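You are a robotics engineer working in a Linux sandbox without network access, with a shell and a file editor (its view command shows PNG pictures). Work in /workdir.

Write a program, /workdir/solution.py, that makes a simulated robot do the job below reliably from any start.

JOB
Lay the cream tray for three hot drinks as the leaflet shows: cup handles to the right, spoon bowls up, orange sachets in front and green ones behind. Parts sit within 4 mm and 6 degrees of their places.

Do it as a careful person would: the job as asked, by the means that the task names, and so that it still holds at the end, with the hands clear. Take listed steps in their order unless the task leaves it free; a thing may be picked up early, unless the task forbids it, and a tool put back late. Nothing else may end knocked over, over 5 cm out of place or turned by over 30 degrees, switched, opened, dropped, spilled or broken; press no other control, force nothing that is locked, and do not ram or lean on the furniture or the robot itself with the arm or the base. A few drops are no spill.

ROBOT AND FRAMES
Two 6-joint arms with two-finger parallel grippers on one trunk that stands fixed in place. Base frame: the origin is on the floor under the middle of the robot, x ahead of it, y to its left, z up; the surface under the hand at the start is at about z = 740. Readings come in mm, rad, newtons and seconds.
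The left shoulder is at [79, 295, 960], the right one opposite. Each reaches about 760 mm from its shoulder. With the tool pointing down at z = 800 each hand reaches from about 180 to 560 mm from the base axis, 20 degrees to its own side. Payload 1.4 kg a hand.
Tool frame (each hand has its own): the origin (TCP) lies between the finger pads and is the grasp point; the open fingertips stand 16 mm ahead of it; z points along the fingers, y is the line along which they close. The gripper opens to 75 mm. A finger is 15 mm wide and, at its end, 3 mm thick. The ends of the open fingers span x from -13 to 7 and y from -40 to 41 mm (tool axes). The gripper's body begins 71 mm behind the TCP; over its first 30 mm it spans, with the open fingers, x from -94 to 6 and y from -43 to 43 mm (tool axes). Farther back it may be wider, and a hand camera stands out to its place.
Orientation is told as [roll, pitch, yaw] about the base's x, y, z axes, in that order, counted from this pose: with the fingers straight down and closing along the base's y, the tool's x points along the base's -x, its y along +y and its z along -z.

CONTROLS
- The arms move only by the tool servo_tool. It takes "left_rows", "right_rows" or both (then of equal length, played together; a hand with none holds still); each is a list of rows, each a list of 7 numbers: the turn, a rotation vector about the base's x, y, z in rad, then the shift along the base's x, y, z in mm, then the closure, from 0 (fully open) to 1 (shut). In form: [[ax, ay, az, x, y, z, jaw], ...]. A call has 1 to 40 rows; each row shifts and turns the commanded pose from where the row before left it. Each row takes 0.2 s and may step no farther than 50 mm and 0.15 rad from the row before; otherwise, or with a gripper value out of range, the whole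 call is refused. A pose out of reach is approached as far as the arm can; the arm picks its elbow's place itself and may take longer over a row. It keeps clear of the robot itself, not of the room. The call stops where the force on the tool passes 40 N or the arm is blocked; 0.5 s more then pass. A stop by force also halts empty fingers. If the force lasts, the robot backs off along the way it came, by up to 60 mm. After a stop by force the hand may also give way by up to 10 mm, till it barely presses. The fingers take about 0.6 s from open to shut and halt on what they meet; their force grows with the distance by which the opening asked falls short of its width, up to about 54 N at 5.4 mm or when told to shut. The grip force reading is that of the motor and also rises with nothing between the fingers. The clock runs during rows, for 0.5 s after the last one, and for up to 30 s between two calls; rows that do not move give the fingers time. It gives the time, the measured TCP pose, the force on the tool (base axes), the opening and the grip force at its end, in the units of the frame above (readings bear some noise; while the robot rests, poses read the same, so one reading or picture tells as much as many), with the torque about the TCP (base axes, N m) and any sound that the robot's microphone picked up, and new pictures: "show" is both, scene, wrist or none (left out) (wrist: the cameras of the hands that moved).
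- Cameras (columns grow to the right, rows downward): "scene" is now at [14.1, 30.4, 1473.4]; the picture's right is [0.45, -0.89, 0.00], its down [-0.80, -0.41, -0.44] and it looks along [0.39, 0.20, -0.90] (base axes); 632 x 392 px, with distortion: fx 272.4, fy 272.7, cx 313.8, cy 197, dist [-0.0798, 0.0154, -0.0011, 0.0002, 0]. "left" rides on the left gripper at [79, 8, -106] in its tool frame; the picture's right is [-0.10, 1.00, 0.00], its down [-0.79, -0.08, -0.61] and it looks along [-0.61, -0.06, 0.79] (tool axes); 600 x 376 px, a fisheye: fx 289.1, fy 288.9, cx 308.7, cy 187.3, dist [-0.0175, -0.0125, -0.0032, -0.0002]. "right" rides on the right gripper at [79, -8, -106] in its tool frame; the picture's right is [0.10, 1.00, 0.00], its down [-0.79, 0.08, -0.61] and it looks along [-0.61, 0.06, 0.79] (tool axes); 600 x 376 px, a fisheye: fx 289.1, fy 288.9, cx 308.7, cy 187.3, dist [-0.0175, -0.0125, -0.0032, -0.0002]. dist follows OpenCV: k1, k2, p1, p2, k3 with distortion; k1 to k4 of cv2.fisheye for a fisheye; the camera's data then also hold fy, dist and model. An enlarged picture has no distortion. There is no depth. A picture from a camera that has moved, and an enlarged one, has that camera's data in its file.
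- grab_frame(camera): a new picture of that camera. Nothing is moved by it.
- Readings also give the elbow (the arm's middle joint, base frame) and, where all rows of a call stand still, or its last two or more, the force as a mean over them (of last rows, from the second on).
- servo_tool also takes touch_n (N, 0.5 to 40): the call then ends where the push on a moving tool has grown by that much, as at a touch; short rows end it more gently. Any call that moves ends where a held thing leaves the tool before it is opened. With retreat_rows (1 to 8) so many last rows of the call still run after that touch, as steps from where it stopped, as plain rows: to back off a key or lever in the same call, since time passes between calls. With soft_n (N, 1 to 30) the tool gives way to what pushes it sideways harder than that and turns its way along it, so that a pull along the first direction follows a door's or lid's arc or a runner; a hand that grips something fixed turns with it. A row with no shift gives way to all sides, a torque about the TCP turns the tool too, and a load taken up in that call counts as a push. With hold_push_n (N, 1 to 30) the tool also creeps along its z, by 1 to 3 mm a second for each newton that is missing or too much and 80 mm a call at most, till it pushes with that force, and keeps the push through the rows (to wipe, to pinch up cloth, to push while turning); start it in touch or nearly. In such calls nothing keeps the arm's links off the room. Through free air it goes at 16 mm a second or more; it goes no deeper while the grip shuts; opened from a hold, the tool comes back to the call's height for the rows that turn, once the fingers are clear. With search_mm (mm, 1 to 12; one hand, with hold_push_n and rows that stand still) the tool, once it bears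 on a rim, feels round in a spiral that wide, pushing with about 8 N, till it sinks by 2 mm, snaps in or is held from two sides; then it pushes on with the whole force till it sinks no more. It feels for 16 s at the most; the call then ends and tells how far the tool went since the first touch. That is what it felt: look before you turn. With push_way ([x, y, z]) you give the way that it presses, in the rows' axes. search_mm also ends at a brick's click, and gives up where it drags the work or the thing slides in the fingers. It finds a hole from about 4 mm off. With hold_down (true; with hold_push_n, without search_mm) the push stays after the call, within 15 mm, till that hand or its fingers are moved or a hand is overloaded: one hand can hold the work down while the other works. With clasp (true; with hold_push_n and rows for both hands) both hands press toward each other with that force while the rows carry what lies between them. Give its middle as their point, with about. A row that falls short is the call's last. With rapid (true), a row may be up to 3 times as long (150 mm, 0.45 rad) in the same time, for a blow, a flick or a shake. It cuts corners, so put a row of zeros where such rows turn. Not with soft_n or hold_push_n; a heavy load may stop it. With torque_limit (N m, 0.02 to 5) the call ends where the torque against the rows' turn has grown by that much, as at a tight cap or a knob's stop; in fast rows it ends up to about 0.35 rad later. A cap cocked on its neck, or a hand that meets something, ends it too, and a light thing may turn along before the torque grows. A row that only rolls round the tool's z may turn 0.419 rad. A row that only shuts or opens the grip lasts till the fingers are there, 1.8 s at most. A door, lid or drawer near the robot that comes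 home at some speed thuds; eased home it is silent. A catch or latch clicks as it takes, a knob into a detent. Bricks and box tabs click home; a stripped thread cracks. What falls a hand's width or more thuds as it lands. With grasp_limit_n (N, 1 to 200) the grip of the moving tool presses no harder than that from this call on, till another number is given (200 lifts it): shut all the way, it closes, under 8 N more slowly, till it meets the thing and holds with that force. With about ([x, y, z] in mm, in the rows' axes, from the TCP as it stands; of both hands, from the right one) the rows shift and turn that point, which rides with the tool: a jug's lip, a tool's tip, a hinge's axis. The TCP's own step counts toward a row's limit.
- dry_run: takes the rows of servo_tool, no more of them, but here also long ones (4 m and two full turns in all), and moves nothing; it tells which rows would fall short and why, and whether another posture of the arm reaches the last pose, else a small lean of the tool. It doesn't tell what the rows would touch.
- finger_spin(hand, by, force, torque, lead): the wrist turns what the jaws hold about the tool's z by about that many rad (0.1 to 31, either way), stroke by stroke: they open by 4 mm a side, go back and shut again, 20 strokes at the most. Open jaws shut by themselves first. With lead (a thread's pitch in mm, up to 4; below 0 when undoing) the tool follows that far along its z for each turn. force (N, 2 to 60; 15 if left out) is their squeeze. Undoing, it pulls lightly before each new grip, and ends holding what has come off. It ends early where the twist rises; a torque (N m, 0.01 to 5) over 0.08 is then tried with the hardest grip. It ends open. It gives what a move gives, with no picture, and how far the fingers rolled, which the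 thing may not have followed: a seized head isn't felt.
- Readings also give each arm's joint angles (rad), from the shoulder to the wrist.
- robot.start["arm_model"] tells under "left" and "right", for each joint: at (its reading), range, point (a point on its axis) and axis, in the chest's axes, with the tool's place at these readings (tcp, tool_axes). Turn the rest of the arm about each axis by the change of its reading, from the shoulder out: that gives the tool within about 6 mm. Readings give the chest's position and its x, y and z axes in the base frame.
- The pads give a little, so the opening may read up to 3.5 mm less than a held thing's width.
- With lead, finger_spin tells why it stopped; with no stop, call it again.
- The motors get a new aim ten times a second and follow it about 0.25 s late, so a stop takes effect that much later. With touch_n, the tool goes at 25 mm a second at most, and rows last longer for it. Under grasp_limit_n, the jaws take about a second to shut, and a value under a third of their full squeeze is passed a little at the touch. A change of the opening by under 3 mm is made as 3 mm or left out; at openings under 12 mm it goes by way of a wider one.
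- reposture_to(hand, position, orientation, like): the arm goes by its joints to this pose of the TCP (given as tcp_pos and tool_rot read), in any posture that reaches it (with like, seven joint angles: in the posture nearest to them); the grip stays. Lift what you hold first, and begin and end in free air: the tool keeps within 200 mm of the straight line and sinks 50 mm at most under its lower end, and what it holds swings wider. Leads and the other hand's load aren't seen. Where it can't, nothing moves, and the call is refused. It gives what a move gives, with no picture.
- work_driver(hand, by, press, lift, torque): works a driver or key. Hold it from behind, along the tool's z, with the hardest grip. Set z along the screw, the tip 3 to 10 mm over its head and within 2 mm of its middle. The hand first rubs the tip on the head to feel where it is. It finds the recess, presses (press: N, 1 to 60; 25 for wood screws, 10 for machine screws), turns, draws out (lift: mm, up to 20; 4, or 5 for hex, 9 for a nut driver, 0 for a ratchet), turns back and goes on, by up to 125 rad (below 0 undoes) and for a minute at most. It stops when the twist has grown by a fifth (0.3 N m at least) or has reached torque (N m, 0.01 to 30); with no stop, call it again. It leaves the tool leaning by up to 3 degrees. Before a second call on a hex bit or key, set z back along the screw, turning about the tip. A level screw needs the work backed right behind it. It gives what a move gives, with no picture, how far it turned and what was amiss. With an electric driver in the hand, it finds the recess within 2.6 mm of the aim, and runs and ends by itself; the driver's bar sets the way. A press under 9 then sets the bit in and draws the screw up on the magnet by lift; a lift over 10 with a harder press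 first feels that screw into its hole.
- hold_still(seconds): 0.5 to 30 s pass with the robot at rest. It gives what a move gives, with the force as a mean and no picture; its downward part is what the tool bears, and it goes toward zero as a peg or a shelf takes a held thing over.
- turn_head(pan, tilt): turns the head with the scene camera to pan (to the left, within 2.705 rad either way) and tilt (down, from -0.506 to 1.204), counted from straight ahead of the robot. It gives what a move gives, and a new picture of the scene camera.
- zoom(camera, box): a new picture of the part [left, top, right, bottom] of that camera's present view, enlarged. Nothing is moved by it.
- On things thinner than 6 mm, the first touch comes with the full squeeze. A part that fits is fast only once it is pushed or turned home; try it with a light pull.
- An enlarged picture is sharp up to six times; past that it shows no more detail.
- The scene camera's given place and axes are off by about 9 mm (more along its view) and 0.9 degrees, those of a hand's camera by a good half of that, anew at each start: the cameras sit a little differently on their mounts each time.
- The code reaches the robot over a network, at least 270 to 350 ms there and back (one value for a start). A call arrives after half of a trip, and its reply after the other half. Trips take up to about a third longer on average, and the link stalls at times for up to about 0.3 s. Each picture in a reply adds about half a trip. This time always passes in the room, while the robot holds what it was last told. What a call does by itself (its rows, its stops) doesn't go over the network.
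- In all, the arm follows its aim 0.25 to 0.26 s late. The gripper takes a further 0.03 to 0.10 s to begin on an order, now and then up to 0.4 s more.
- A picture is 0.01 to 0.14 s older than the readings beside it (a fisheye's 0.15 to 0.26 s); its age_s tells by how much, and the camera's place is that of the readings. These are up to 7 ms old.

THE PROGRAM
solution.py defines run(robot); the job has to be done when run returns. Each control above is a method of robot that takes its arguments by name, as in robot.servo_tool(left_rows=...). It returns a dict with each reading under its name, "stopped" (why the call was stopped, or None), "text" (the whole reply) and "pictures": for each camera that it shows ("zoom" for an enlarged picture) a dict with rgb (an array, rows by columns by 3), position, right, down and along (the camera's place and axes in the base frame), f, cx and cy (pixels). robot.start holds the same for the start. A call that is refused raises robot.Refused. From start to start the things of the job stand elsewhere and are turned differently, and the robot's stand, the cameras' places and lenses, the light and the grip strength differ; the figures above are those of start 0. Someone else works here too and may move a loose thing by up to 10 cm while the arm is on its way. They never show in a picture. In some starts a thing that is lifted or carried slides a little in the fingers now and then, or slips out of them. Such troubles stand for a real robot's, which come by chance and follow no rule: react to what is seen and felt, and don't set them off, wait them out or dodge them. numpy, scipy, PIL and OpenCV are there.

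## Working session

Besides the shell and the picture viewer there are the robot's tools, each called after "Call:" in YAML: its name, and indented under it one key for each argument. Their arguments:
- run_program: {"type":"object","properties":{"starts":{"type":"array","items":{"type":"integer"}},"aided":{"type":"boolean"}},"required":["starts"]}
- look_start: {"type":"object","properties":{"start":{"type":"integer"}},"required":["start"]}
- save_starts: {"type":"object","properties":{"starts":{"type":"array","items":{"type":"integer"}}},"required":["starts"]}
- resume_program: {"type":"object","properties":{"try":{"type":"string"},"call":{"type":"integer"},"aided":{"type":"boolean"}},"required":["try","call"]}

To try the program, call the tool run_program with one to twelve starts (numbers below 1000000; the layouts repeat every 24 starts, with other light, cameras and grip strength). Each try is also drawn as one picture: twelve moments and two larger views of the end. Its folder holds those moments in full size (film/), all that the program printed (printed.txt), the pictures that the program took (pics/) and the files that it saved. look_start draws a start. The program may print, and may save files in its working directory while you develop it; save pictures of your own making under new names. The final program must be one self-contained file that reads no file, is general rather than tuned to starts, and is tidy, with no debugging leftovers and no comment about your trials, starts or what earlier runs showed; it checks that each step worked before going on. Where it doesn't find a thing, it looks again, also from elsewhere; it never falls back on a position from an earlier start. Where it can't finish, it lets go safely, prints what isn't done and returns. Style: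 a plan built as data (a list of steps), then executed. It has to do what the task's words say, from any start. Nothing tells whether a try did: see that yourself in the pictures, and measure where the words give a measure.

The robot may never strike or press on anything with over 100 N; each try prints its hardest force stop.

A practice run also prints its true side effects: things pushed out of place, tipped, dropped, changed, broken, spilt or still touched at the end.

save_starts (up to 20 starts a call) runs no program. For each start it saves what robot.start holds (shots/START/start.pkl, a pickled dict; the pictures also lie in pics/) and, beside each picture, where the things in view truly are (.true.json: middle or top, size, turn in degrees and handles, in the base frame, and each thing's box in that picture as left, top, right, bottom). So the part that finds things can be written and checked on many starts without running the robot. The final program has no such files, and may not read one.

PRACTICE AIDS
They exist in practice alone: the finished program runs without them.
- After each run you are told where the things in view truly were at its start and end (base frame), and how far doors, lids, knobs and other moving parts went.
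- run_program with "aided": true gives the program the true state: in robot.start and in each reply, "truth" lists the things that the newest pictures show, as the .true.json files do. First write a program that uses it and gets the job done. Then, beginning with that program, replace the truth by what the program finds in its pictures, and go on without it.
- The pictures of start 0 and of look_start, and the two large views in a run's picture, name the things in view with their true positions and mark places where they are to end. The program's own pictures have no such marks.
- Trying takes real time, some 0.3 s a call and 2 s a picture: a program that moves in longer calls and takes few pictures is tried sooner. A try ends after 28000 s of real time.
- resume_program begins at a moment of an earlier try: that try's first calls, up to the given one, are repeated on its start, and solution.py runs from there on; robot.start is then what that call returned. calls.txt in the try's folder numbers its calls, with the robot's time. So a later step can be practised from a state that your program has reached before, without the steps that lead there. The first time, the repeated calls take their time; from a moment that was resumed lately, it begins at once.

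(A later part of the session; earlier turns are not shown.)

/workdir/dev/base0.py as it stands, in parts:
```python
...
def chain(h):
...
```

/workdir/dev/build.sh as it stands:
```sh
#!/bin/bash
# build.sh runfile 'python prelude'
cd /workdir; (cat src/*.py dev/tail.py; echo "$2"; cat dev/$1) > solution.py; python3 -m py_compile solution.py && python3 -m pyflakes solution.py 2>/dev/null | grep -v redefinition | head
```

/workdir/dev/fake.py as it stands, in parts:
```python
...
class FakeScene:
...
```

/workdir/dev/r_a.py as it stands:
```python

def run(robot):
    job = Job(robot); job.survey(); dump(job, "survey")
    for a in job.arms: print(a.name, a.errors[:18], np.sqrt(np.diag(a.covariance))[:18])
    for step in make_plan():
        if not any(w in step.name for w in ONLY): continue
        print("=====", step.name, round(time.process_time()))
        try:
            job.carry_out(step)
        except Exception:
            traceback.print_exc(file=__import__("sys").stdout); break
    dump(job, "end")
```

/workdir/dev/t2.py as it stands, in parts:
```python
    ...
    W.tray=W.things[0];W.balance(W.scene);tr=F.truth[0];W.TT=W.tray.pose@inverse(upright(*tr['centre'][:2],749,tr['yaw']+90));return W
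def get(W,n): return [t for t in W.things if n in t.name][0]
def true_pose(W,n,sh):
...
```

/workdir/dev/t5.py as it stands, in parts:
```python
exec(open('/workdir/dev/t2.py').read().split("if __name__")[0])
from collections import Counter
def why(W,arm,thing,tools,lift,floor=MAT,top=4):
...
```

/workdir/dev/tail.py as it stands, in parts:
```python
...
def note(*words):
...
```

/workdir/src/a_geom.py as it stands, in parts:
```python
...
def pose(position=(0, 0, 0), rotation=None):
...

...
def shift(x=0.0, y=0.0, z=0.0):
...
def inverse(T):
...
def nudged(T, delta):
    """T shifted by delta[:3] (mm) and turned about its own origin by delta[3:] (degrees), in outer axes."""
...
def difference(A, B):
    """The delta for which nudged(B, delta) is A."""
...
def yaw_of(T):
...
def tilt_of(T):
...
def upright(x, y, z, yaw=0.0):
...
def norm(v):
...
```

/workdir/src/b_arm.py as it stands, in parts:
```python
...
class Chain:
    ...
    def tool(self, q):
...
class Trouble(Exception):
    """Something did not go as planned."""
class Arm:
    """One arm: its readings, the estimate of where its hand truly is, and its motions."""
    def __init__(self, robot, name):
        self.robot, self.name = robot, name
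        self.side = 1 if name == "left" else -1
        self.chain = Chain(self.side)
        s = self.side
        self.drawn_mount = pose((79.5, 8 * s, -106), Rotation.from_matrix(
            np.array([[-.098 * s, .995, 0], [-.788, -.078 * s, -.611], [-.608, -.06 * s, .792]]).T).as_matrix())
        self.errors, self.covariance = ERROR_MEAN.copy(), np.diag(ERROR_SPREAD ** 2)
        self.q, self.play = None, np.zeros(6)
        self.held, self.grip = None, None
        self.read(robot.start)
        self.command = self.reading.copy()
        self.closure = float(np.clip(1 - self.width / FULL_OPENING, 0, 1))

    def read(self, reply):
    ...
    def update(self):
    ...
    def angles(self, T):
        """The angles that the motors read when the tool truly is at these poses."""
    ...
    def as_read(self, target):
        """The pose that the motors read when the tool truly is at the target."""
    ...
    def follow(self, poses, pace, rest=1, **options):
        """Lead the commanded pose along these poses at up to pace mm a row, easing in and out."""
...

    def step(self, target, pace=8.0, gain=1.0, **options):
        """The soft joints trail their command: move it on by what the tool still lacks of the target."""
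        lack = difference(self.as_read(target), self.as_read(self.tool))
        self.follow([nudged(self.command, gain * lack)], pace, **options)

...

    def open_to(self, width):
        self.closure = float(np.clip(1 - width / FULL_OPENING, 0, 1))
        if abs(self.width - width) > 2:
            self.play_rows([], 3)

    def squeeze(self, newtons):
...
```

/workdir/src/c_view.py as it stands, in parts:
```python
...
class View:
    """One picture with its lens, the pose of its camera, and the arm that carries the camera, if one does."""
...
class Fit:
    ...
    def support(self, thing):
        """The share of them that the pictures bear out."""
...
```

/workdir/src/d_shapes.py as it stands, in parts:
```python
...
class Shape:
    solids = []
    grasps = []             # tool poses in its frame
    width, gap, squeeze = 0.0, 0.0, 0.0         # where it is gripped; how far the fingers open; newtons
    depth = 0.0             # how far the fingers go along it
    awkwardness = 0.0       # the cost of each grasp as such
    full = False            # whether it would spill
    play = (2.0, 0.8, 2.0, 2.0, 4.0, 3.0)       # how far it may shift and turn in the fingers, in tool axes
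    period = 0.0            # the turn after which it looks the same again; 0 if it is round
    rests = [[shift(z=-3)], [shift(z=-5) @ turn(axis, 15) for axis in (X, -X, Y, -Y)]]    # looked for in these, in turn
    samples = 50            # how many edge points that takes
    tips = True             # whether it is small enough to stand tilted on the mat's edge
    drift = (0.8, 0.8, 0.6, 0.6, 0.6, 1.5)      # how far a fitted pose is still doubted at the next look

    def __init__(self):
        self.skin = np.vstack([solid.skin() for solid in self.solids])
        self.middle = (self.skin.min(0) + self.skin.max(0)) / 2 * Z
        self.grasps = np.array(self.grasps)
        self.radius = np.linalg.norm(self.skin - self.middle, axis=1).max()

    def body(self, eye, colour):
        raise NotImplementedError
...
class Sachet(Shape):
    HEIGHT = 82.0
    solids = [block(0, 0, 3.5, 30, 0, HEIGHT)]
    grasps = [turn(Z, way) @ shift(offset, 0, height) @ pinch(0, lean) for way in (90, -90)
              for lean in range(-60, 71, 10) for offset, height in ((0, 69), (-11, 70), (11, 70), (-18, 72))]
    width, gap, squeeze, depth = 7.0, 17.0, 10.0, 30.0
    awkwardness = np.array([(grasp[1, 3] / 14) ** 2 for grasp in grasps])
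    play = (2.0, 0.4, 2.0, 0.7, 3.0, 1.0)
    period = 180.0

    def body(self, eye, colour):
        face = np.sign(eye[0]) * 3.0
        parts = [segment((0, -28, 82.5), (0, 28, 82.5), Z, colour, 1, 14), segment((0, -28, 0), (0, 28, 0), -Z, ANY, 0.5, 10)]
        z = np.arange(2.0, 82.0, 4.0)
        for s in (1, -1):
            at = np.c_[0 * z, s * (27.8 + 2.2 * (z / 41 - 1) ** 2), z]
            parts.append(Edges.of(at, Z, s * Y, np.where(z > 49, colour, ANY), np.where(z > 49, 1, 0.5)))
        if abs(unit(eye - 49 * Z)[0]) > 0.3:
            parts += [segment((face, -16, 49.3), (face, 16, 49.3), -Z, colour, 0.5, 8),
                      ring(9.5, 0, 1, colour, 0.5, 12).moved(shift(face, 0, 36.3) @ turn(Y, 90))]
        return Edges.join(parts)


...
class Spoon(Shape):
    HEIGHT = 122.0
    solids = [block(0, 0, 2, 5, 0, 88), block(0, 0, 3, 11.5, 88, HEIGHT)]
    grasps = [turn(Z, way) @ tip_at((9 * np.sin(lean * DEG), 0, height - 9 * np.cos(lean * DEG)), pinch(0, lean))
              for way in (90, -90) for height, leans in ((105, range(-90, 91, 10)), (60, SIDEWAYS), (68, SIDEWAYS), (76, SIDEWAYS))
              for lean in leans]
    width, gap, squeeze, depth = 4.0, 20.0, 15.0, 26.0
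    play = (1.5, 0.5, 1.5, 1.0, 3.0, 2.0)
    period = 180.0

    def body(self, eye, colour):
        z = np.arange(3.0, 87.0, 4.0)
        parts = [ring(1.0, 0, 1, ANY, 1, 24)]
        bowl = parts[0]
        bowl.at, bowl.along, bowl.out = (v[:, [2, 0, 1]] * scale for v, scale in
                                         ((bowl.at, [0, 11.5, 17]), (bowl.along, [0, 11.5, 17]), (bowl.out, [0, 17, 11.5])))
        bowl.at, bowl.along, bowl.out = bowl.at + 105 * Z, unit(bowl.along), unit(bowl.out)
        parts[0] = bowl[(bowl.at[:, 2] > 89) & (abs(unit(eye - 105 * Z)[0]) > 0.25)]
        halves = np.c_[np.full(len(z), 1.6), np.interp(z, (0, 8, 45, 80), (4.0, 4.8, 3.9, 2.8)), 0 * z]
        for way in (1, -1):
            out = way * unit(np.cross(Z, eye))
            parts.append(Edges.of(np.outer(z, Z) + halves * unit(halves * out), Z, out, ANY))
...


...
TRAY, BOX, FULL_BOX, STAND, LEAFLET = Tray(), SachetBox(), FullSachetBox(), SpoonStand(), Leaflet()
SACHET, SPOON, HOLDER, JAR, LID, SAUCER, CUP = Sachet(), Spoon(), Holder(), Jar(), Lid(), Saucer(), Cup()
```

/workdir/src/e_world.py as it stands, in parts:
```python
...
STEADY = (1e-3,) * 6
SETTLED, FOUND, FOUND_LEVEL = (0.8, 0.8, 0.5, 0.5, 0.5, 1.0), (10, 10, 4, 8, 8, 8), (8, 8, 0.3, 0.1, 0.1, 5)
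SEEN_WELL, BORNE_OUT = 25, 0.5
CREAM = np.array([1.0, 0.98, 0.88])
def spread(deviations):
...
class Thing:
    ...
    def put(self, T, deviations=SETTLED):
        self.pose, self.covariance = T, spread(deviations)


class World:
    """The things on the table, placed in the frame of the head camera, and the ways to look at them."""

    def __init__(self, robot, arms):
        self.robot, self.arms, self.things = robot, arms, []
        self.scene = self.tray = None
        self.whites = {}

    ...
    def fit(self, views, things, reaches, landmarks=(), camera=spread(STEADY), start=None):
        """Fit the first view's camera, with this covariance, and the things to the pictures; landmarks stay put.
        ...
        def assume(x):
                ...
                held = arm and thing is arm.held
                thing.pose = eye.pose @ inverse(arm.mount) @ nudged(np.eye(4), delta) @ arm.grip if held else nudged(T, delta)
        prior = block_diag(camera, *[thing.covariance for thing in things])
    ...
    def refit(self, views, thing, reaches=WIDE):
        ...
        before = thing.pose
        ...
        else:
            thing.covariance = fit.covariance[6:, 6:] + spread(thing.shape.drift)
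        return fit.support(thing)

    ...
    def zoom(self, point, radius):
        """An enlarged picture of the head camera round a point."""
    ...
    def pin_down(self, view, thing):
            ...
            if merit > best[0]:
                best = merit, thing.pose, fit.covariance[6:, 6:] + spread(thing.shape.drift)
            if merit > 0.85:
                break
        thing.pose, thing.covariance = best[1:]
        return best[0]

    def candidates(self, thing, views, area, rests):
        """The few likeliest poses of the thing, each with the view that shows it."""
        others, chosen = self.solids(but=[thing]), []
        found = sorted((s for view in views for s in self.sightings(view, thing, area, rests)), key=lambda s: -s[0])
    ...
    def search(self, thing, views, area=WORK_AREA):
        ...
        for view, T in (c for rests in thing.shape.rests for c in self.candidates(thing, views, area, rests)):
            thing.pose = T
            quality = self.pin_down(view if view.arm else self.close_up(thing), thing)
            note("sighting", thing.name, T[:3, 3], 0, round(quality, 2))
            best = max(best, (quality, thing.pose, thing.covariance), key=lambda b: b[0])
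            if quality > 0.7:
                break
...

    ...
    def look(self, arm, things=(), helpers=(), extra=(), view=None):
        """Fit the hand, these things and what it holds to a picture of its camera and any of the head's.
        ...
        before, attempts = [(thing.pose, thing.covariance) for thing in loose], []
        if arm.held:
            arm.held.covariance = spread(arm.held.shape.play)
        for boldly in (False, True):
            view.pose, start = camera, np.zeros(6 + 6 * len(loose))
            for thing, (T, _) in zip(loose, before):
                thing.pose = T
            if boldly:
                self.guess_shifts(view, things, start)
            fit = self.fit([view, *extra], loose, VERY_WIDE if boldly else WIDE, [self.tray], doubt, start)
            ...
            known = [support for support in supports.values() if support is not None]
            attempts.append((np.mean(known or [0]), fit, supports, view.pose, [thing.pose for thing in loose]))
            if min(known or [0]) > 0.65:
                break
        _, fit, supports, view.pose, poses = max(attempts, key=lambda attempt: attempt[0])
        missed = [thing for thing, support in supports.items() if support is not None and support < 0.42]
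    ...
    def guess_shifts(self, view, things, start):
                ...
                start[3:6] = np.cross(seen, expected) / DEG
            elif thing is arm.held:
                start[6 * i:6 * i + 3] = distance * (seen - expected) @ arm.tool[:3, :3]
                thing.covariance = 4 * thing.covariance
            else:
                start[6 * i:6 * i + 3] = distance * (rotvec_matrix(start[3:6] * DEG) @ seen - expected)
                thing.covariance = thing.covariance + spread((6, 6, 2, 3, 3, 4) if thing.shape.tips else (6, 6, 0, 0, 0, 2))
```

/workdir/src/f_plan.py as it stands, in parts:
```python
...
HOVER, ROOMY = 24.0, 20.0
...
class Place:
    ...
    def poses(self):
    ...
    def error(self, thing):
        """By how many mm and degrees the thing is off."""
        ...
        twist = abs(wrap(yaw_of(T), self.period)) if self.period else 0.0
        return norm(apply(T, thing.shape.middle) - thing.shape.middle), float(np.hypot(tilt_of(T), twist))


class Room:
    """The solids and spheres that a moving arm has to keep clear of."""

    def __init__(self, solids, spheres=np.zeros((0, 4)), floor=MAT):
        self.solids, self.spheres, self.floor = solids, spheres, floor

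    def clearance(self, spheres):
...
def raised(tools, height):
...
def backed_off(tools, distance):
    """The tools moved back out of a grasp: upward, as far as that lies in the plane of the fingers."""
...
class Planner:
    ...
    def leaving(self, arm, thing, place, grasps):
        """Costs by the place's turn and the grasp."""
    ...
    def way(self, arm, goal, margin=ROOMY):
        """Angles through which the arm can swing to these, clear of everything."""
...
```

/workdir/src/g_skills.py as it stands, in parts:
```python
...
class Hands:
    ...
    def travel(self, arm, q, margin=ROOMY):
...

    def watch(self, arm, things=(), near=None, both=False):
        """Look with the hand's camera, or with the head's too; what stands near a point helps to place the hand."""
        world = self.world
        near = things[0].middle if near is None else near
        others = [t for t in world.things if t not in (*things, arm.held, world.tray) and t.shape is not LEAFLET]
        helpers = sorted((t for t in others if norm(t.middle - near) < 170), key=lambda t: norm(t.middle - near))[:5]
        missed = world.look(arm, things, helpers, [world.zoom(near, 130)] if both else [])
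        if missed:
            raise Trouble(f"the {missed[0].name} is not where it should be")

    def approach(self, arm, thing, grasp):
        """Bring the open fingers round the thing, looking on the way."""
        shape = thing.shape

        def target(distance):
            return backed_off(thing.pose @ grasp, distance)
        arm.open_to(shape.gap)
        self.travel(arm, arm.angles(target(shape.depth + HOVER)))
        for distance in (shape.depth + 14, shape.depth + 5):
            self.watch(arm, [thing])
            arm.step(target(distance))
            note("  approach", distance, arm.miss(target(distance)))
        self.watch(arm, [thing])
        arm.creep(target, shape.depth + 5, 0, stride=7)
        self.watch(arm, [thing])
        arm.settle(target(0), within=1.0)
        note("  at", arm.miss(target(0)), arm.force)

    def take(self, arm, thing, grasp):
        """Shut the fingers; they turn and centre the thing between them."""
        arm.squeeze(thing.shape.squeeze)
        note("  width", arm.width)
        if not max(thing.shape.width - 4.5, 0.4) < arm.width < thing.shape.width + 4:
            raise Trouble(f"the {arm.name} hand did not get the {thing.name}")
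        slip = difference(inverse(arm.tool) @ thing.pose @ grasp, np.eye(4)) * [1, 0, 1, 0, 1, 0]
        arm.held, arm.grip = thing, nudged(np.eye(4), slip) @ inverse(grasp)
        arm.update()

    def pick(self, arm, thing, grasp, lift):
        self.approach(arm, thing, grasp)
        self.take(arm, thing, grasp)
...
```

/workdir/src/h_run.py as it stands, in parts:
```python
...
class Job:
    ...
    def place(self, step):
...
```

```bash
cd /workdir; python3 - <<'EOF'
def sub(p,*pairs):
    s=open(p).read()
    for a,b in pairs:
        assert s.count(a)==1,(p,a,s.count(a));s=s.replace(a,b)
    open(p,'w').write(s)
def cut(p,a,b,new):
    s=open(p).read();i=s.index(a);j=s.index(b,i) if b else len(s);open(p,'w').write(s[:i]+new+s[j:])
open('dev/ed.py','w').write('''def sub(p,*pairs):
    p='/workdir/'+p;s=open(p).read()
    for a,b in pairs:
        assert s.count(a)==1,(p,a,s.count(a));s=s.replace(a,b)
    open(p,'w').write(s)
def cut(p,a,b,new):
    p='/workdir/'+p;s=open(p).read();i=s.index(a);j=s.index(b,i) if b else len(s);open(p,'w').write(s[:i]+new+s[j:])
''')
cut('src/b_arm.py','    def step(','    def open_to','''    def step(self, target, pace=10.0):
        """The soft joints trail their command: move and turn it on by what the tool still lacks of the target."""
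        self.follow([nudged(self.command, difference(self.as_read(target), self.as_read(self.tool)))], pace)

    def creep(self, target, start, end, stride, point=(0, 0, 0), gain=(0.6, 0.6, 0.6)):
        """Follow target(s) from start to end in short steps, each of which makes up for part of the point's miss.

        The turn is left alone: the wrist's joints stick and slip when they are told to make small moves.
        """
        marks = np.linspace(start, end, max(int(np.ceil(abs(end - start) / stride)), 1) + 1)
        for a, b in zip(marks, marks[1:]):
            move = target(b)[:3, 3] - target(a)[:3, 3] + gain * self.miss(target(a), point)[:3]
            self.follow([pose(move) @ self.command], max(6.0, stride))

    def settle(self, target, point=(0, 0, 0), within=0.7):
        for _ in range(4):
            if norm(self.miss(target, point)[:3] * [1, 1, 0.5]) > within:
                self.creep(lambda _: target, 0, 0, 1, point)

''')
sub('src/b_arm.py',("        self.held, self.grip = None, None\n","        self.held, self.grip, self.first_grip = None, None, None\n"))
sub('src/d_shapes.py',("    drift = (0.8, 0.8, 0.6, 0.6, 0.6, 1.5)      # how far a fitted pose is still doubted at the next look\n",
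"    stable = True           # whether it stands flat when it is nearly upright\n    drift = (0.4, 0.4, 0.3, 0.2, 0.2, 0.8)      # how far a fitted pose is still doubted at the next look\n"),
("    play = (2.0, 0.8, 2.0, 2.0, 4.0, 3.0) ","    play = (1.0, 0.5, 1.2, 0.8, 1.2, 1.0) "),
("    play = (2.0, 0.4, 2.0, 0.7, 3.0, 1.0)\n    period = 180.0\n","    play, drift = (1.5, 0.4, 1.5, 0.7, 2.0, 1.0), (0.4, 0.4, 0.2, 0.3, 0.6, 0.8)\n    period, stable = 180.0, False\n"),
("    play = (1.5, 0.5, 1.5, 1.0, 3.0, 2.0)\n    period = 180.0\n","    play, drift = (1.5, 0.5, 1.5, 1.0, 3.0, 2.0), (0.4, 0.4, 0.2, 0.6, 0.6, 2.0)\n    period, stable = 180.0, False\n"))
sub('src/e_world.py',('''        self.pose, self.covariance = T, spread(deviations)
''','''        self.pose, self.covariance = T, spread(deviations)

    def seen(self, T, covariance, doubt=STEADY):
        """Take in a fitted pose."""
        self.pose, self.covariance = T, covariance + spread(self.shape.drift) + spread(doubt)
        if self.shape.stable and tilt_of(T) < 3.0:
            self.pose = upright(*self.middle - self.shape.middle, yaw_of(T))
            keep = np.array([1, 1, 1, 0.3, 0.3, 1])
            self.covariance = self.covariance * np.outer(keep, keep)
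'''),
("SEEN_WELL, BORNE_OUT","SEEN_FROM_AFAR = (2.5, 2.5, 2.0, 1.0, 1.0, 2.0)\nSEEN_WELL, BORNE_OUT"),
("nudged(np.eye(4), delta) @ arm.grip if held","nudged(np.eye(4), delta) @ arm.first_grip if held"),
("            thing.covariance = fit.covariance[6:, 6:] + spread(thing.shape.drift)\n        return fit.support","            thing.seen(thing.pose, fit.covariance[6:, 6:])\n        return fit.support"),
("best = merit, thing.pose, fit.covariance[6:, 6:] + spread(thing.shape.drift)","best = merit, thing.pose, fit.covariance[6:, 6:]"),
('''        thing.pose, thing.covariance = best[1:]
        if best[0] > BORNE_OUT and thing not in self.things:
            self.things.append(thing)
        return best[0] > BORNE_OUT
''','''        thing.pose, thing.covariance = best[1:]
        if best[0] > BORNE_OUT:
            thing.seen(*best[1:], SEEN_FROM_AFAR if thing.shape.tips else np.multiply(SEEN_FROM_AFAR, [1, 1, 1, .1, .1, .3]))
            self.things += [thing] * (thing not in self.things)
        return best[0] > BORNE_OUT
'''),
('''            if boldly:
                self.guess''','''            if arm.held:
                start[6 * len(things):6 * len(things) + 6] = difference(arm.grip @ inverse(arm.first_grip), np.eye(4))
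            if boldly:
                self.guess'''),
('''            thing.pose = T
            thing.covariance = fit.covariance[6 * i:6 * i + 6, 6 * i:6 * i + 6] + spread(thing.shape.drift)
        if arm.held:
            arm.grip = arm.mount @ inverse(view.pose) @ arm.held.pose
''','''            if thing is arm.held:
                arm.grip = arm.mount @ inverse(view.pose) @ T
                if norm(fit.x[6 * i:6 * i + 6] / thing.shape.play) > 3:
                    arm.first_grip = arm.grip
            elif thing in things or fit.support(thing) > BORNE_OUT:
                thing.seen(T, fit.covariance[6 * i:6 * i + 6, 6 * i:6 * i + 6])
            else:
                thing.pose, thing.covariance = before[i - 1]
'''),
("start[6 * i:6 * i + 3] = distance * (seen - expected) @ arm.tool[:3, :3]","start[6 * i:6 * i + 3] += distance * (seen - expected) @ arm.tool[:3, :3]"),
("thing.covariance = 4 * thing.covariance","thing.covariance = 9 * thing.covariance"),
('''            for thing, (T, _) in zip(loose, before):
                thing.pose = T
''','''            for thing, (T, _) in zip(loose, before):
                thing.pose = T
'''),
('''            if min(known or [0]) > 0.65:
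                break
        _, fit, supports, view.pose, poses = max(attempts, key=lambda attempt: attempt[0])''','''            if min(known or [0]) > 0.65:
                break
        _, fit, supports, view.pose, poses = max(attempts, key=lambda attempt: attempt[0])'''),
("attempts.append((np.mean(known or [0]), fit,","attempts.append((np.mean(known or [0]) - 0.05 * boldly, fit,"))
cut('src/g_skills.py','    def watch(',None,'''    def watch(self, arm, things=(), near=None, both=False):
        """Look with the hand's camera, or with the head's too; what stands near a point helps to place the hand."""
        world = self.world
        near = things[0].middle if near is None else near
        others = [t for t in world.things if t not in (*things, arm.held, world.tray) and t.shape is not LEAFLET]
        helpers = sorted((t for t in others if norm(t.middle - near) < 170), key=lambda t: norm(t.middle - near))[:5]
        missed = world.look(arm, things, helpers, [world.zoom(near, 165)] if both else [])
        if missed:
            raise Trouble(f"the {missed[0].name} is not where it should be")

    def approach(self, arm, thing, grasp):
        """Bring the open fingers round the thing, looking on the way."""
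        shape = thing.shape

        def target(distance):
            return backed_off(thing.pose @ grasp, distance)
        arm.open_to(shape.gap)
        self.travel(arm, arm.angles(target(shape.depth + HOVER)))
        self.watch(arm, [thing])
        arm.step(target(shape.depth + 14))
        self.watch(arm, [thing])
        note("  approach", arm.miss(target(shape.depth + 14)))
        arm.creep(target, shape.depth + 14, shape.depth + 3, 6)
        arm.settle(target(shape.depth + 3), within=1.5)
        arm.creep(target, shape.depth + 3, 0, 7)
        self.watch(arm, [thing])
        arm.settle(target(0), within=0.9)
        note("  at", arm.miss(target(0)), arm.force)

    def take(self, arm, thing, grasp):
        """Shut the fingers; they turn and centre the thing between them."""
        arm.squeeze(thing.shape.squeeze)
        note("  width", arm.width)
        if not max(thing.shape.width - 4.5, 0.4) < arm.width < thing.shape.width + 4:
            raise Trouble(f"the {arm.name} hand did not get the {thing.name}")
        slip = difference(inverse(arm.tool) @ thing.pose @ grasp, np.eye(4)) * [1, 0, 1, 0, 1, 0]
        arm.held = thing
        arm.grip = arm.first_grip = nudged(np.eye(4), slip) @ inverse(grasp)
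        arm.update()

    def pick(self, arm, thing, grasp, lift):
        self.approach(arm, thing, grasp)
        self.take(arm, thing, grasp)
        start = arm.tool
        arm.creep(lambda height: raised(start, height), 0, 12, 6)
        arm.creep(lambda height: raised(start, height), 12, lift, 20)
        self.watch(arm, near=thing.middle)

    def put(self, arm, place):
        thing = arm.held
        costs = self.planner.leaving(arm, thing, place, inverse(arm.grip)[None])[:, 0]
        note("  put cost", costs.min())
        if not np.isfinite(costs.min()):
            raise Trouble(f"the {thing.name} cannot be put down with this grip")

        def target(height):
            return raised(place.poses()[costs.argmin()], height) @ inverse(arm.grip)

        def miss(height):
            return arm.miss(target(height), arm.grip[:3, 3])

        def watch(height, both):
            self.watch(arm, near=thing.middle, both=both)
            note("  lower", height, miss(height), arm.force)
        self.travel(arm, arm.angles(target(place.lift)))
        watch(place.lift, True)
        high, low = place.rim + 16, place.rim + 7
        for _ in range(3):
            arm.step(target(high + 4))
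            arm.step(target(high))
            arm.creep(target, high, low, 5, arm.grip[:3, 3])
            watch(low, True)
            if norm(miss(low)[3:]) > 2.0:
                arm.step(target(low))
            arm.creep(target, low, place.rim + 2.5, 3, arm.grip[:3, 3])
            arm.settle(target(place.rim + 2.5), arm.grip[:3, 3])
            note("  at rim", miss(place.rim + 2.5))
            arm.creep(target, place.rim + 2.5, min(2.5, place.rim - 3), 6, arm.grip[:3, 3], (0.4, 0.4, 0))
            arm.creep(target, min(2.5, place.rim - 3), -2.0, 3, arm.grip[:3, 3], (0.4, 0.4, 0))
            watch(0, False)
            if miss(0)[2] > -2.2:
                break
            arm.creep(target, 0, high, 12, arm.grip[:3, 3])
        else:
            raise Trouble(f"the {thing.name} does not go down into its place")
        self.release(arm)
        self.watch(arm, [thing], both=True)
        note("  placed", place.error(thing))
        place.seat(thing)

    def release(self, arm):
        thing, start = arm.held, arm.tool
        arm.open_to(thing.shape.gap)
        arm.held = None
        thing.covariance = spread((1.5, 1.5, 1.5, 2, 2, 2))
        arm.creep(lambda distance: backed_off(start, distance), 0, thing.shape.depth + HOVER, 9)
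''')
sub('src/f_plan.py',('''float(np.hypot(tilt_of(T), twist))
''','''float(np.hypot(tilt_of(T), twist))

    def seat(self, thing):
        """A thing that stands flat here is at a known height."""
        frame = self.support.pose @ self.pose
        T = inverse(frame) @ thing.pose
        if thing.shape.stable and tilt_of(T) < 3 and abs(T[2, 3]) < 2.5:
            thing.put(frame @ upright(*T[:2, 3], 0, yaw_of(T)), (0.5, 0.5, 0.1, 0.1, 0.1, 2))
'''))
EOF
dev/build.sh r_a.py 'ONLY=("holder","jar","lid","saucer","cup")'
```

```text
(no output)
```

Call:
run_program:
  starts: [2,18]

```text
start 2: the program ran to its end; ended at 656 s after 366 calls; force stops 0; side effects: none; picture: runs/016_start2/film.png
truly, at the start (base frame, mm): cream guest tray middle [420.0, 220.0, 768.0], turned -90.0 degrees; red saucer middle [360.0, 615.0, 759.0], turned -90.0 degrees; red cup middle [366.0, -45.0, 775.0], turned 60.0 degrees; green saucer middle [551.0, 527.0, 759.0], turned -91.0 degrees; green cup middle [279.0, -177.0, 775.0], turned -128.0 degrees; blue saucer middle [265.0, 505.0, 759.0], turned -90.0 degrees; blue cup middle [267.0, -50.0, 775.0], turned 10.0 degrees; small mesh holder middle [494.0, 659.0, 785.0], turned 171.0 degrees; little spoon middle [443.0, -212.0, 814.0], turned -90.0 degrees; little spoon middle [485.0, -212.0, 814.0], turned -90.0 degrees; little spoon middle [527.0, -212.0, 814.0], turned -90.0 degrees; green sachet middle [498.0, -127.0, 794.0], turned -90.0 degrees; green sachet middle [471.0, -57.0, 794.0], turned -90.0 degrees; purple sachet middle [525.0, -57.0, 794.0], turned -90.0 degrees; purple sachet middle [471.0, -127.0, 794.0], turned -90.0 degrees; orange sachet middle [525.0, -127.0, 794.0], turned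 -90.0 degrees
truly, at the end (base frame, mm): cream guest tray middle [420.0, 220.0, 768.0], turned -90.0 degrees; red saucer middle [360.0, 615.0, 759.0], turned -90.0 degrees; red cup middle [366.0, -45.0, 775.0], turned 60.0 degrees; green saucer middle [359.0, 219.0, 764.0], turned -151.0 degrees; green cup middle [279.0, -177.0, 775.0], turned -128.0 degrees; blue saucer middle [358.0, 92.0, 763.0], turned -135.0 degrees; blue cup middle [267.0, -50.0, 775.0], turned 10.0 degrees; small mesh holder middle [493.0, 369.0, 789.0], turned 151.0 degrees; little spoon middle [443.0, -212.0, 814.0], turned -90.0 degrees; little spoon middle [485.0, -212.0, 814.0], turned -90.0 degrees; little spoon middle [527.0, -212.0, 814.0], turned -90.0 degrees; green sachet middle [498.0, -127.0, 794.0], turned -90.0 degrees; green sachet middle [471.0, -57.0, 794.0], turned -90.0 degrees; purple sachet middle [525.0, -57.0, 794.0], turned -90.0 degrees; purple sachet middle [471.0, -127.0, 794.0], turned -90.0 degrees; orange sachet middle [525.0, -127.0, 794.0], turned -90.0 degrees
]
L053! cam[-0.0 -0.0 -0.1 -0.0 -0.0 -0.0] bsau 0.90/70 [0.4 -0.2 0.1 0.5 0.5 0.0] tray 0.57/179
  at [-0.2 -0.3 -0.0 -1.0  0.5  0.8] [-0.5 -0.1  1.3]
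  width 2.9
L054 cam[-0.1 -0.1 -0.0 -0.0 -0.0 -0.0] bsau 0.86/59 [-0.5 0.1 -0.1 0.2 -0.4 -0.5] tray 0.79/146
  put cost 4.75
L055 cam[-0.5 -0.2 0.3 -0.1 0.0 -0.0] bsau 0.92/125 [-0.3 0.6 -2.1 0.0 0.0 -0.7] tray 0.94/403
  lower 35.0 [ 4.3 -0.8 -1.6 -0.0 -0.5  0.3] [ 0.0  0.0 -0.3]
L056 cam[-0.0 0.1 -0.6 0.2 0.0 0.0] bsau 0.87/125 [-0.2 0.5 -2.0 0.0 0.3 -0.8] tray 0.91/316
  lower 9.1 [ 0.2  0.2  1.0 -0.1 -0.3  0.1] [-0.2 -1.4  0.8]
  at rim [ 0.1 -0.3  0.7 -0.1 -0.3  0.1]
L057 cam[-0.1 -0.2 -0.1 -0.0 -0.0 -0.0] bsau 0.91/44 [-0.5 0.0 0.0 0.2 -0.0 -0.8] tray 0.72/80
  lower 0 [-0.7  1.8  1.2  0.1 -0.2 -0.0] [-0.1 -0.5  0.8]
L058 cam[-0.6 -0.5 0.1 -0.1 0.1 -0.1] bsau 0.90/133 [-1.5 2.2 -0.7 0.2 0.4 -0.0] tray 0.89/421
  placed (1.4080666001068438, 0.0003987351447590834)
===== green saucer 50
route green saucer 9.3 left True
L059 cam[-0.3 -0.1 -0.3 -0.0 0.0 -0.0] gsau 0.79/72 [-0.4 -0.2 1.1 0.0 0.0 0.0] tray 0.00/0
L060 cam[-0.2 0.2 0.0 -0.0 -0.0 0.0] gsau 0.79/73 [0.5 -0.2 -0.2 0.0 0.0 -0.0] tray 0.00/0
  approach [ 0.9 -0.6  0.5  0.1  0.0 -0.1]
L061 cam[0.0 -0.1 0.1 -0.0 -0.0 -0.0] gsau 0.76/71 [-0.0 0.2 -0.1 0.0 0.0 0.0] tray 0.00/0
  at [-0.4  0.2 -0.3  0.8  0.8  0.6] [-0.7 -0.6  1.2]
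  width 3.1
L062 cam[-0.0 -0.0 -0.0 0.0 -0.0 0.0] gsau 0.88/59 [-0.2 0.2 0.1 0.4 0.0 -0.4] tray 0.00/0
  put cost 4.45
L063 cam[0.2 0.0 0.2 -0.0 -0.0 -0.1] gsau 0.94/126 [-0.1 0.4 -1.2 0.3 0.3 -0.5] tray 0.86/503
  lower 35.0 [ 3.2 -3.2  3.4 -1.4 -1.2  0.0] [-0.5  0.8 -1.5]
L064 cam[-0.1 -0.1 -0.1 0.0 0.0 -0.0] gsau 0.90/126 [-0.1 0.3 -0.9 0.2 0.3 -0.5] tray 0.83/476
  lower 9.1 [ 0.8  1.3  0.7 -0.2  0.5  0.4] [-1.5  0.2 -0.7]
  at rim [ 0.1  0.3  0.4 -0.1  0.2  0.3]
L065 cam[-0.1 -0.1 -0.1 -0.0 0.0 -0.0] gsau 0.89/45 [-0.3 -0.0 0.0 0.2 0.1 -0.5] tray 0.71/139
  lower 0 [-1.4  2.2  0.4  0.4  0.2 -0.0] [-1.1 -0.7  1.6]
L066 cam[0.2 -0.6 -0.0 -0.0 0.0 -0.0] gsau 0.93/134 [-1.4 1.2 0.2 -0.5 0.1 -0.0] tray 0.86/552
  placed (1.3446558533747621, 0.0003987351447590834)
===== red saucer 54
route red saucer inf None True
Traceback (most recent call last):
  File "solution.py", line 1954, in run
    job.carry_out(step)
    ~~~~~~~~~~~~~^^^^^^
  File "solution.py", line 1904, in carry_out
    raise Trouble(f"there is no way to bring the {thing.name} to its place")
<run_path>.Trouble: there is no way to bring the red saucer to its place

start 18: the program ran to its end; ended at 689 s after 366 calls; force stops 0; side effects: none; picture: runs/016_start18/film.png
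truly, at the start (base frame, mm): cream guest tray middle [420.0, 120.0, 768.0], turned -90.0 degrees; red saucer middle [383.0, 589.0, 757.0], turned 153.0 degrees; red cup middle [366.0, -145.0, 775.0], turned 60.0 degrees; green saucer middle [485.0, 410.0, 759.0], turned -90.0 degrees; green cup middle [266.0, -268.0, 775.0], turned -15.0 degrees; blue saucer middle [287.0, 421.0, 759.0], turned 110.0 degrees; blue cup middle [267.0, -150.0, 775.0], turned 10.0 degrees; small mesh holder middle [534.0, 628.0, 776.0], turned -21.0 degrees; little spoon middle [443.0, -312.0, 814.0], turned -90.0 degrees; little spoon middle [485.0, -312.0, 814.0], turned -90.0 degrees; little spoon middle [527.0, -312.0, 814.0], turned -90.0 degrees; green sachet middle [498.0, -227.0, 794.0], turned -90.0 degrees; green sachet middle [471.0, -157.0, 794.0], turned -90.0 degrees; purple sachet middle [525.0, -157.0, 794.0], turned -90.0 degrees; purple sachet middle [471.0, -227.0, 794.0], turned -90.0 degrees; orange sachet middle [525.0, -227.0, 794.0], turned -90.0 degrees
truly, at the end (base frame, mm): cream guest tray middle [420.0, 120.0, 768.0], turned -90.0 degrees; red saucer middle [383.0, 589.0, 757.0], turned 153.0 degrees; red cup middle [366.0, -145.0, 775.0], turned 60.0 degrees; green saucer middle [358.0, 119.0, 764.0], turned -166.0 degrees; green cup middle [266.0, -268.0, 775.0], turned -15.0 degrees; blue saucer middle [358.0, -9.0, 764.0], turned 96.0 degrees; blue cup middle [267.0, -150.0, 775.0], turned 10.0 degrees; small mesh holder middle [493.0, 269.0, 789.0], turned -87.0 degrees; little spoon middle [444.0, -312.0, 814.0], turned -90.0 degrees; little spoon middle [486.0, -312.0, 814.0], turned -90.0 degrees; little spoon middle [528.0, -312.0,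 814.0], turned -90.0 degrees; green sachet middle [498.0, -227.0, 794.0], turned -90.0 degrees; green sachet middle [471.0, -157.0, 794.0], turned -90.0 degrees; purple sachet middle [525.0, -157.0, 794.0], turned -90.0 degrees; purple sachet middle [471.0, -227.0, 794.0], turned -90.0 degrees; orange sachet middle [525.0, -227.0, 794.0], turned -90.0 degrees
  0.4]
L054! cam[-0.0 -0.1 -0.1 -0.0 -0.0 -0.0] bsau 0.73/71 [0.1 0.1 0.1 0.0 -0.0 -0.0] tray 0.53/339
  at [-0.5  0.0  0.8 -0.1  0.9  1.1] [ 0.5 -0.1  1.6]
  width 3.0
L055 cam[-0.0 0.1 -0.1 0.0 0.0 -0.0] bsau 0.89/63 [-0.3 0.2 -0.2 0.4 0.0 -0.5] tray 0.72/286
  put cost 4.64
L056 cam[-0.4 0.5 -0.0 -0.0 0.0 -0.1] bsau 0.85/127 [0.1 0.4 -1.8 0.1 0.7 -0.7] tray 0.92/353
  lower 35.0 [ 5.3 -1.6  0.4 -0.8 -1.1  0.9] [0.0 0.4 0.3]
L057 cam[0.2 0.1 -0.3 0.0 0.0 0.1] bsau 0.84/128 [-0.1 0.4 -1.6 0.2 0.6 -0.8] tray 0.90/290
  lower 9.1 [-0.6 -0.9 -0.5 -0.1 -0.0 -0.1] [-0.3  0.1  0.7]
  at rim [ 0.1  0.4  0.6  0.0 -0.2 -0.2]
L058 cam[-0.1 -0.2 0.0 -0.0 -0.0 -0.0] bsau 0.87/47 [-0.3 -0.0 0.0 0.5 0.4 -0.9] tray 0.78/82
  lower 0 [-1.5  2.9  0.7  0.7  0.2 -0.3] [-0.5  1.0  0.9]
L059 cam[-0.1 0.1 -0.0 0.0 0.0 -0.0] bsau 0.91/134 [-1.9 2.0 -0.7 -0.6 1.0 -0.0] tray 0.88/387
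  placed (1.6957881008075744, 0.0001502204965163526)
===== green saucer 43
route green saucer 9.5 left True
L060 cam[-0.1 -1.7 0.3 -0.1 0.0 -0.0] gsau 0.88/74 [0.2 0.4 -0.4 0.0 0.0 -0.0] tray 1.00/17
L061 cam[-0.1 -0.0 -0.0 -0.0 -0.0 -0.0] gsau 0.84/75 [0.1 0.1 -0.0 0.0 0.0 -0.0] tray 0.40/4
  approach [-0.3 -1.7  0.2 -0.1 -0.2  0.1]
L062 cam[0.1 -0.1 -0.0 -0.0 -0.0 -0.0] gsau 0.68/73 [-0.1 0.1 0.0 0.0 0.0 0.0] tray 0.50/6
  at [-0.4  0.4  0.5  0.1 -0.0  0.2] [-1.6  0.4  0.4]
  width 3.3
L063 cam[0.0 -0.0 -0.0 0.0 0.0 0.0] gsau 0.78/63 [-0.6 0.2 -0.2 0.1 -0.6 -0.4] tray 0.00/1
  put cost 4.98
L064 cam[-0.1 -0.3 -0.1 0.0 0.0 -0.0] gsau 0.90/129 [-0.5 0.4 0.1 -0.1 -0.0 -0.9] tray 0.88/533
  lower 35.0 [-2.4 -2.6  5.0 -1.6 -1.6 -0.7] [ 0.7 -0.5 -0.1]
L065 cam[-0.1 -0.4 -0.3 -0.0 0.0 -0.0] gsau 0.89/130 [-0.4 0.3 0.2 0.0 0.2 -0.9] tray 0.85/505
  lower 9.1 [ 0.7  1.4 -1.4  0.3 -0.2  0.5] [ 0.0  0.7 -0.2]
  at rim [-0.5  0.1  0.3  0.3 -0.0  0.7]
L066 cam[0.1 -0.1 -0.1 0.0 0.0 0.0] gsau 0.86/49 [-0.5 0.1 0.0 -0.1 -0.2 -0.7] tray 0.69/159
  lower 0 [-0.5  0.6  0.1  0.6  0.1  0.7] [-1.1 -0.7  1.1]
L067 cam[-0.1 -0.5 -0.1 0.0 0.1 -0.1] gsau 0.92/134 [-1.2 -0.3 -1.4 -0.0 0.3 -0.0] tray 0.85/551
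  placed (1.5504601072873723, 0.0001502204965163526)
===== red saucer 47
route red saucer inf None True
Traceback (most recent call last):
  File "solution.py", line 1954, in run
    job.carry_out(step)
    ~~~~~~~~~~~~~^^^^^^
  File "solution.py", line 1904, in carry_out
    raise Trouble(f"there is no way to bring the {thing.name} to its place")
<run_path>.Trouble: there is no way to bring the red saucer to its place
```

```bash
cd /workdir; for s in 2 18; do grep -E "=====|route|placed|at rim|lower 0|width|!" runs/016_start$s/printed.txt | cut -c1-150 | head -40; done
```

```text
===== holder 24
route holder 1.5 left True
  width 3.4
  at rim [-0.4  0.4  0.1 -0.4  0.5  0.1]
  lower 0 [-0.0  0.4 -0.6 -0.1  0.7  0.1] [-0.8 -0.5  6.8]
  placed (0.8364714476313599, 0.20927655860144923)
===== white jar 27
route white jar 0.4 left True
  width 53.8
L022! cam[0.1 -0.4 -0.0 -0.0 0.0 -0.0] wjar 0.78/106 [-0.6 0.2 9.4 -0.2 -0.6 0.1] tray 0.00/0
  at rim [ 0.3  0.1  0.4 -0.1  0.1 -0.0]
  lower 0 [ 0.1  0.1  0.5  0.4 -0.1 -0.0] [ 1.9 -2.1  7.1]
  placed (0.14846901470628968, 0.0003987351447590834)
===== yellow jar 31
route yellow jar 1.6 right True
  width 53.8
L030! cam[-0.1 -0.3 -0.4 -0.0 0.1 -0.0] yjar 0.63/114 [-1.0 0.1 -0.0 0.2 0.2 -0.1] tray 0.00/0
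L031! cam[0.5 -1.5 -0.2 -0.1 -0.0 0.0] yjar 0.64/137 [-0.6 0.0 -0.4 0.3 0.4 -0.2] tray 0.92/787
L032! cam[0.0 0.2 0.2 0.1 0.0 -0.1] yjar 0.64/136 [-1.2 -0.0 0.3 0.3 0.1 -0.3] tray 0.91/771
  at rim [-1.0 -0.5 -0.0 -0.3  0.4  0.0]
  lower 0 [0.7 0.9 0.4 0.1 0.0 0.0] [-1.8 -0.7  0.2]
  placed (0.7669355171465022, 0.0003987351447590834)
===== white lid 38
route white lid 0.2 left True
  width 14.9
L038! cam[0.7 0.2 -0.0 -0.0 -0.0 0.1] wlid 0.88/17 [1.1 -0.1 0.4 -0.0 1.4 -0.0] tray 0.91/275
L039! cam[-0.0 -0.2 -0.0 -0.1 -0.1 -0.1] wlid 0.91/76 [4.5 0.2 -2.4 0.1 0.5 0.0] tray 0.91/607
  at rim [ 0.1  0.2  0.0 -0.2 -0.1  0.2]
  lower 0 [-0.1  0.3 -0.7 -0.2  0.1  0.2] [ 0.2 -0.4  1.4]
  placed (0.25041976714413033, 0.0)
===== yellow lid 43
route yellow lid 0.2 left True
  width 14.9
  at rim [-0.1  0.5  0.8 -0.3 -0.7 -0.3]
  lower 0 [ 0.2  0.2  0.7 -0.2 -0.7 -0.4] [0.1 0.5 1.2]
  placed (1.451947861756654, 0.0)
===== blue saucer 46
route blue saucer 8.0 left True
L052! cam[0.1 0.1 -0.1 0.0 -0.0 0.0] bsau 0.89/73 [-0.2 -0.1 -0.0 0.0 0.0 0.0] tray 0.60/173
L053! cam[-0.0 -0.0 -0.1 -0.0 -0.0 -0.0] bsau 0.90/70 [0.4 -0.2 0.1 0.5 0.5 0.0] tray 0.57/179
L007! cam[4.4 -1.0 -1.1 -3.2 0.8 -1.8] tray 0.99/601
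===== holder 20
route holder 1.5 left True
L012! cam[-0.0 -0.5 -0.7 -0.1 0.1 0.0] hhol 0.79/161 [1.0 6.6 -0.6 0.2 0.0 -0.3] tray 0.60/57
  width 3.0
  at rim [-0.2 -0.2  0.9  0.2 -0.0  0.5]
  lower 0 [-0.4 -0.2  0.2 -0.2  0.1  0.3] [0.9 0.7 8.0]
  placed (1.1631393993008652, 0.4672935662905131)
===== white jar 24
route white jar 0.2 left True
  width 53.5
  at rim [-0.7  0.2  1.0  0.0  0.0 -0.1]
  lower 0 [-0.7  0.0 -1.9  0.1 -0.1 -0.1] [-2.2  0.4 -1.1]
  placed (0.6248022195413399, 0.0001502204965163526)
===== yellow jar 27
route yellow jar 0.5 right True
  width 53.1
  at rim [-0.3  0.1  0.1  0.1  0.3 -0.5]
  lower 0 [-0.6 -0.2  0.7 -0.1  0.2 -0.4] [-1.3 -1.5  2.1]
  placed (1.1273414262930415, 0.0001502204965163526)
===== white lid 32
route white lid 0.4 left True
  width 14.9
  at rim [-0.7  0.2  0.8  0.3  0.2 -0.4]
  lower 0 [-0.1 -0.3 -0.4  0.4  0.2 -0.4] [-2.0  0.9 -0.8]
  placed (0.4432107747257744, 0.0)
===== yellow lid 35
route yellow lid 0.2 right True
  width 14.9
  at rim [0.2 0.0 0.3 0.1 0.3 0.1]
  lower 0 [ 0.8 -0.3  1.4 -0.0  0.2  0.2] [-0.8 -0.8  2.4]
  placed (1.3918597004481872, 8.537736462515939e-07)
===== blue saucer 39
route blue saucer 8.7 left True
L052! cam[-0.3 -0.6 -0.0 0.0 0.0 -0.1] bsau 0.89/75 [0.1 0.3 -0.1 -0.0 -0.0 -0.0] tray 0.59/323
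L053! cam[-0.0 0.1 -0.2 0.0 -0.0 -0.0] bsau 0.85/75 [0.0 -0.0 0.0 0.0 0.0 -0.0] tray 0.60/336
L054! cam[-0.0 -0.1 -0.1 -0.0 -0.0 -0.0] bsau 0.73/71 [0.1 0.1 0.1 0.0 -0.0 -0.0] tray 0.53/339
  width 3.0
  at rim [ 0.1  0.4  0.6  0.0 -0.2 -0.2]
  lower 0 [-1.5  2.9  0.7  0.7  0.2 -0.3] [-0.5  1.0  0.9]
```

```bash
cd /workdir; python3 -c "
import cv2
im=cv2.imread('runs/016_start2/film.png');cv2.imwrite('m.png',im[600:,:640])"; ls runs/016_start2/film | head -20
```

```text
00_0s.png
01_23s.png
02_64s.png
03_92s.png
04_118s.png
05_151s.png
06_209s.png
07_263s.png
08_328s.png
09_404s.png
10_569s.png
11_656s.png
```

```bash
cd /workdir; cat >> dev/t2.py <<'EOF'
EOF
python3 - <<'EOF'
s=open('/workdir/dev/t2.py').read()
s=s.replace("def get(W,n)",'''def load(path,s=0):
    D=pickle.load(open(glob.glob(f'/workdir/runs/{path}')[0],'rb'));F=FakeScene(s);W=World(F,[Arm(F,'left'),Arm(F,'right')]);W.scene=View(F.L['scene'],D['scene'])
    SH={type(x).__name__:x for x in (TRAY,BOX,FULL_BOX,STAND,LEAFLET,SACHET,SPOON,HOLDER,JAR,LID,SAUCER,CUP)}
    W.things=[Thing(n,SH[sh],c,T,C) for n,sh,c,T,C in D['things']];W.tray=W.things[0]
    for a,(e,C,q) in zip(W.arms,D['arms']): a.errors,a.covariance,a.q=e,C,q;a.reading=a.chain.tool(q);a.update()
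    return W
def get(W,n)''')
open('/workdir/dev/t2.py','w').write(s)
EOF
cat > dev/t.py <<'EOF'
exec(open('/workdir/dev/t5.py').read().split("if __name__=='__main__':\n    W=world(0)")[0])
for r in ('016_start2','016_start18'):
    W=load(r+'/end.pkl');T=W.tray;L,R=W.arms;t=get(W,'red saucer')
    why(W,L,t,t.pose@SAUCER.grasps,35,740);why(W,L,t,T.pose@shift(*TRAY.SAUCER_RINGS['red'],4.6)@SAUCER.grasps,35,top=8)
EOF
python3 dev/t.py
```

```text
left red saucer reachable 14 of 48 {'j3hi@1': 18, 'j3hi@2': 6, 'j5hi@1': 2, 'j5lo@0': 3, 'j5lo@2': 2, 'j5hi@2': 3}
   13.9 wide0 floor [-4. -8. 14.  2.] | z-axis [ 0.21  0.79 -0.57] tcp [323. 556. 770.] q [-0.39  0.71  2.37 -0.65  2.28 -0.98]
   13.9 wide0 floor [-4. -8. 14.  2.] | z-axis [ 0.41  0.71 -0.57] tcp [310. 562. 770.] q [-0.5   0.7   2.57 -1.01  2.01 -1.28]
   13.9 wide0 floor [-4. -8. 14.  2.] | z-axis [-0.21  0.79 -0.57] tcp [352. 555. 770.] q [-0.35  0.93  1.68  0.42  2.53 -0.19]
   13.9 wide0 floor [-4. -8. 14.  2.] | z-axis [-0.    0.82 -0.57] tcp [337. 554. 770.] q [-0.35  0.78  2.07 -0.16  2.45 -0.61]
left red saucer reachable 9 of 48 {'j3hi@1': 10, 'j3hi@2': 12, 'j5hi@1': 4, 'j5lo@2': 2, 'j1lo@2': 2, 'j3lo@0': 1, 'j2hi@2': 2, 'j3lo@2': 1, 'j5hi@2': 1, 'j5lo@1': 4}
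   -2.7 wide0 tray4 [-18.  10.  -4.   3.] | z-axis [ 0.22 -0.79 -0.57] tcp [323. 395. 774.] q [-0.7   0.97  1.61  1.12  0.74 -0.71]
   -4.6 wide0 green saucer0 [-25. -10. -12.   4.] | z-axis [ 0.21  0.79 -0.57] tcp [323. 288. 774.] q [0.47 0.78 2.   0.67 2.48 0.31]
   -4.9 wide0 tray0 [-82. -29. -76.  18.] | z-axis [-0.    0.82 -0.57] tcp [338. 286. 774.] q [0.4  0.94 1.67 1.05 2.41 0.59]
   -13.1 wide0 plate [  83.    8. -119.   28.] | z-axis [ 0.41 -0.71 -0.57] tcp [310. 388. 774.] q [-0.78  0.81  1.93  0.75  0.66 -0.45]
   -19.3 wide2 plate [  83.    8. -119.   28.] | z-axis [ 0.41  0.71 -0.57] tcp [310. 294. 774.] q [ 0.53  0.64  2.33  0.2   2.51 -0.03]
   -25.4 wide0 plate [  83.    8. -119.   28.] | z-axis [ 0.58  0.58 -0.57] tcp [299. 304. 774.] q [ 0.55  0.55  2.64 -0.35  2.47 -0.43]
   -33.6 wide2 plate [  83.    8. -119.   28.] | z-axis [ 0.58 -0.58 -0.57] tcp [299. 379. 774.] q [-0.84  0.66  2.26  0.31  0.62 -0.12]
   -37.8 arm plate 16 | z-axis [ 0.79 -0.21 -0.57] tcp [285. 353. 774.] q [-0.84  0.57  2.87 -0.85  0.76  0.67]
left red saucer reachable 13 of 48 {'j3hi@1': 20, 'j3hi@2': 6, 'j5hi@1': 1, 'j5hi@2': 4, 'j5lo@2': 2, 'j5lo@1': 1, 'j5lo@0': 1}
   23.5 wide0 floor [-4. -8. 14.  2.] | z-axis [-0.    0.64 -0.77] tcp [374. 535. 781.] q [-0.34  0.69  1.93  0.22  2.23 -0.49]
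   22.9 wide0 floor [-4. -8. 14.  2.] | z-axis [-0.21  0.61 -0.76] tcp [388. 536. 781.] q [-0.34  0.9   1.53  0.68  2.3  -0.17]
   22.6 wide0 floor [ 5. -8. 14.  2.] | z-axis [ 0.21  0.61 -0.77] tcp [359. 537. 780.] q [-0.38  0.55  2.25 -0.19  2.09 -0.8 ]
   21.5 wide0 floor [-4.  8. 14.  2.] | z-axis [ 0.41  0.53 -0.74] tcp [350. 541. 779.] q [-0.75  0.47  2.64 -0.72  1.69  1.84]
left red saucer reachable 10 of 48 {'j3hi@1': 9, 'j3hi@2': 12, 'j5hi@1': 3, 'j5lo@0': 1, 'j5lo@2': 1, 'j3lo@2': 2, 'j1lo@2': 2, 'j2hi@2': 2, 'j5hi@2': 2, 'j5lo@1': 4}
   -0.2 wide0 tray4 [-11.  10. -12.   4.] | z-axis [-0.21 -0.79 -0.57] tcp [365. 299. 774.] q [-0.3   1.07  1.43  1.29  0.83 -0.88]
   -0.9 wide0 tray4 [-13.  10.  -4.   3.] | z-axis [ 0.01 -0.82 -0.57] tcp [351. 301. 774.] q [-0.38  0.91  1.74  0.98  0.73 -0.67]
   -2.7 wide0 tray4 [-18.  10.  -4.   3.] | z-axis [ 0.22 -0.79 -0.57] tcp [336. 298. 774.] q [-0.46  0.76  2.05  0.6   0.66 -0.39]
   -4.6 wide0 green saucer0 [-25. -10. -12.   4.] | z-axis [ 0.21  0.79 -0.57] tcp [337. 191. 774.] q [0.73 0.97 1.62 1.1  2.41 0.67]
   -8.1 wide2 plate [  83.    8. -119.   28.] | z-axis [ 0.4   0.71 -0.57] tcp [324. 197. 774.] q [0.81 0.82 1.93 0.76 2.49 0.42]
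   -16.1 wide2 plate [  83.    8. -119.   28.] | z-axis [ 0.42 -0.71 -0.57] tcp [323. 292. 774.] q [-0.51  0.61  2.38  0.13  0.63 -0.04]
   -20.5 wide2 plate [  83.    8. -119.   28.] | z-axis [ 0.71  0.42 -0.57] tcp [304. 219. 774.] q [ 0.91  0.55  2.57 -0.19  2.53 -0.28]
   -20.5 wide2 plate [  83.    8. -119.   28.] | z-axis [ 0.57  0.58 -0.57] tcp [313. 207. 774.] q [0.88 0.66 2.25 0.33 2.54 0.11]
```

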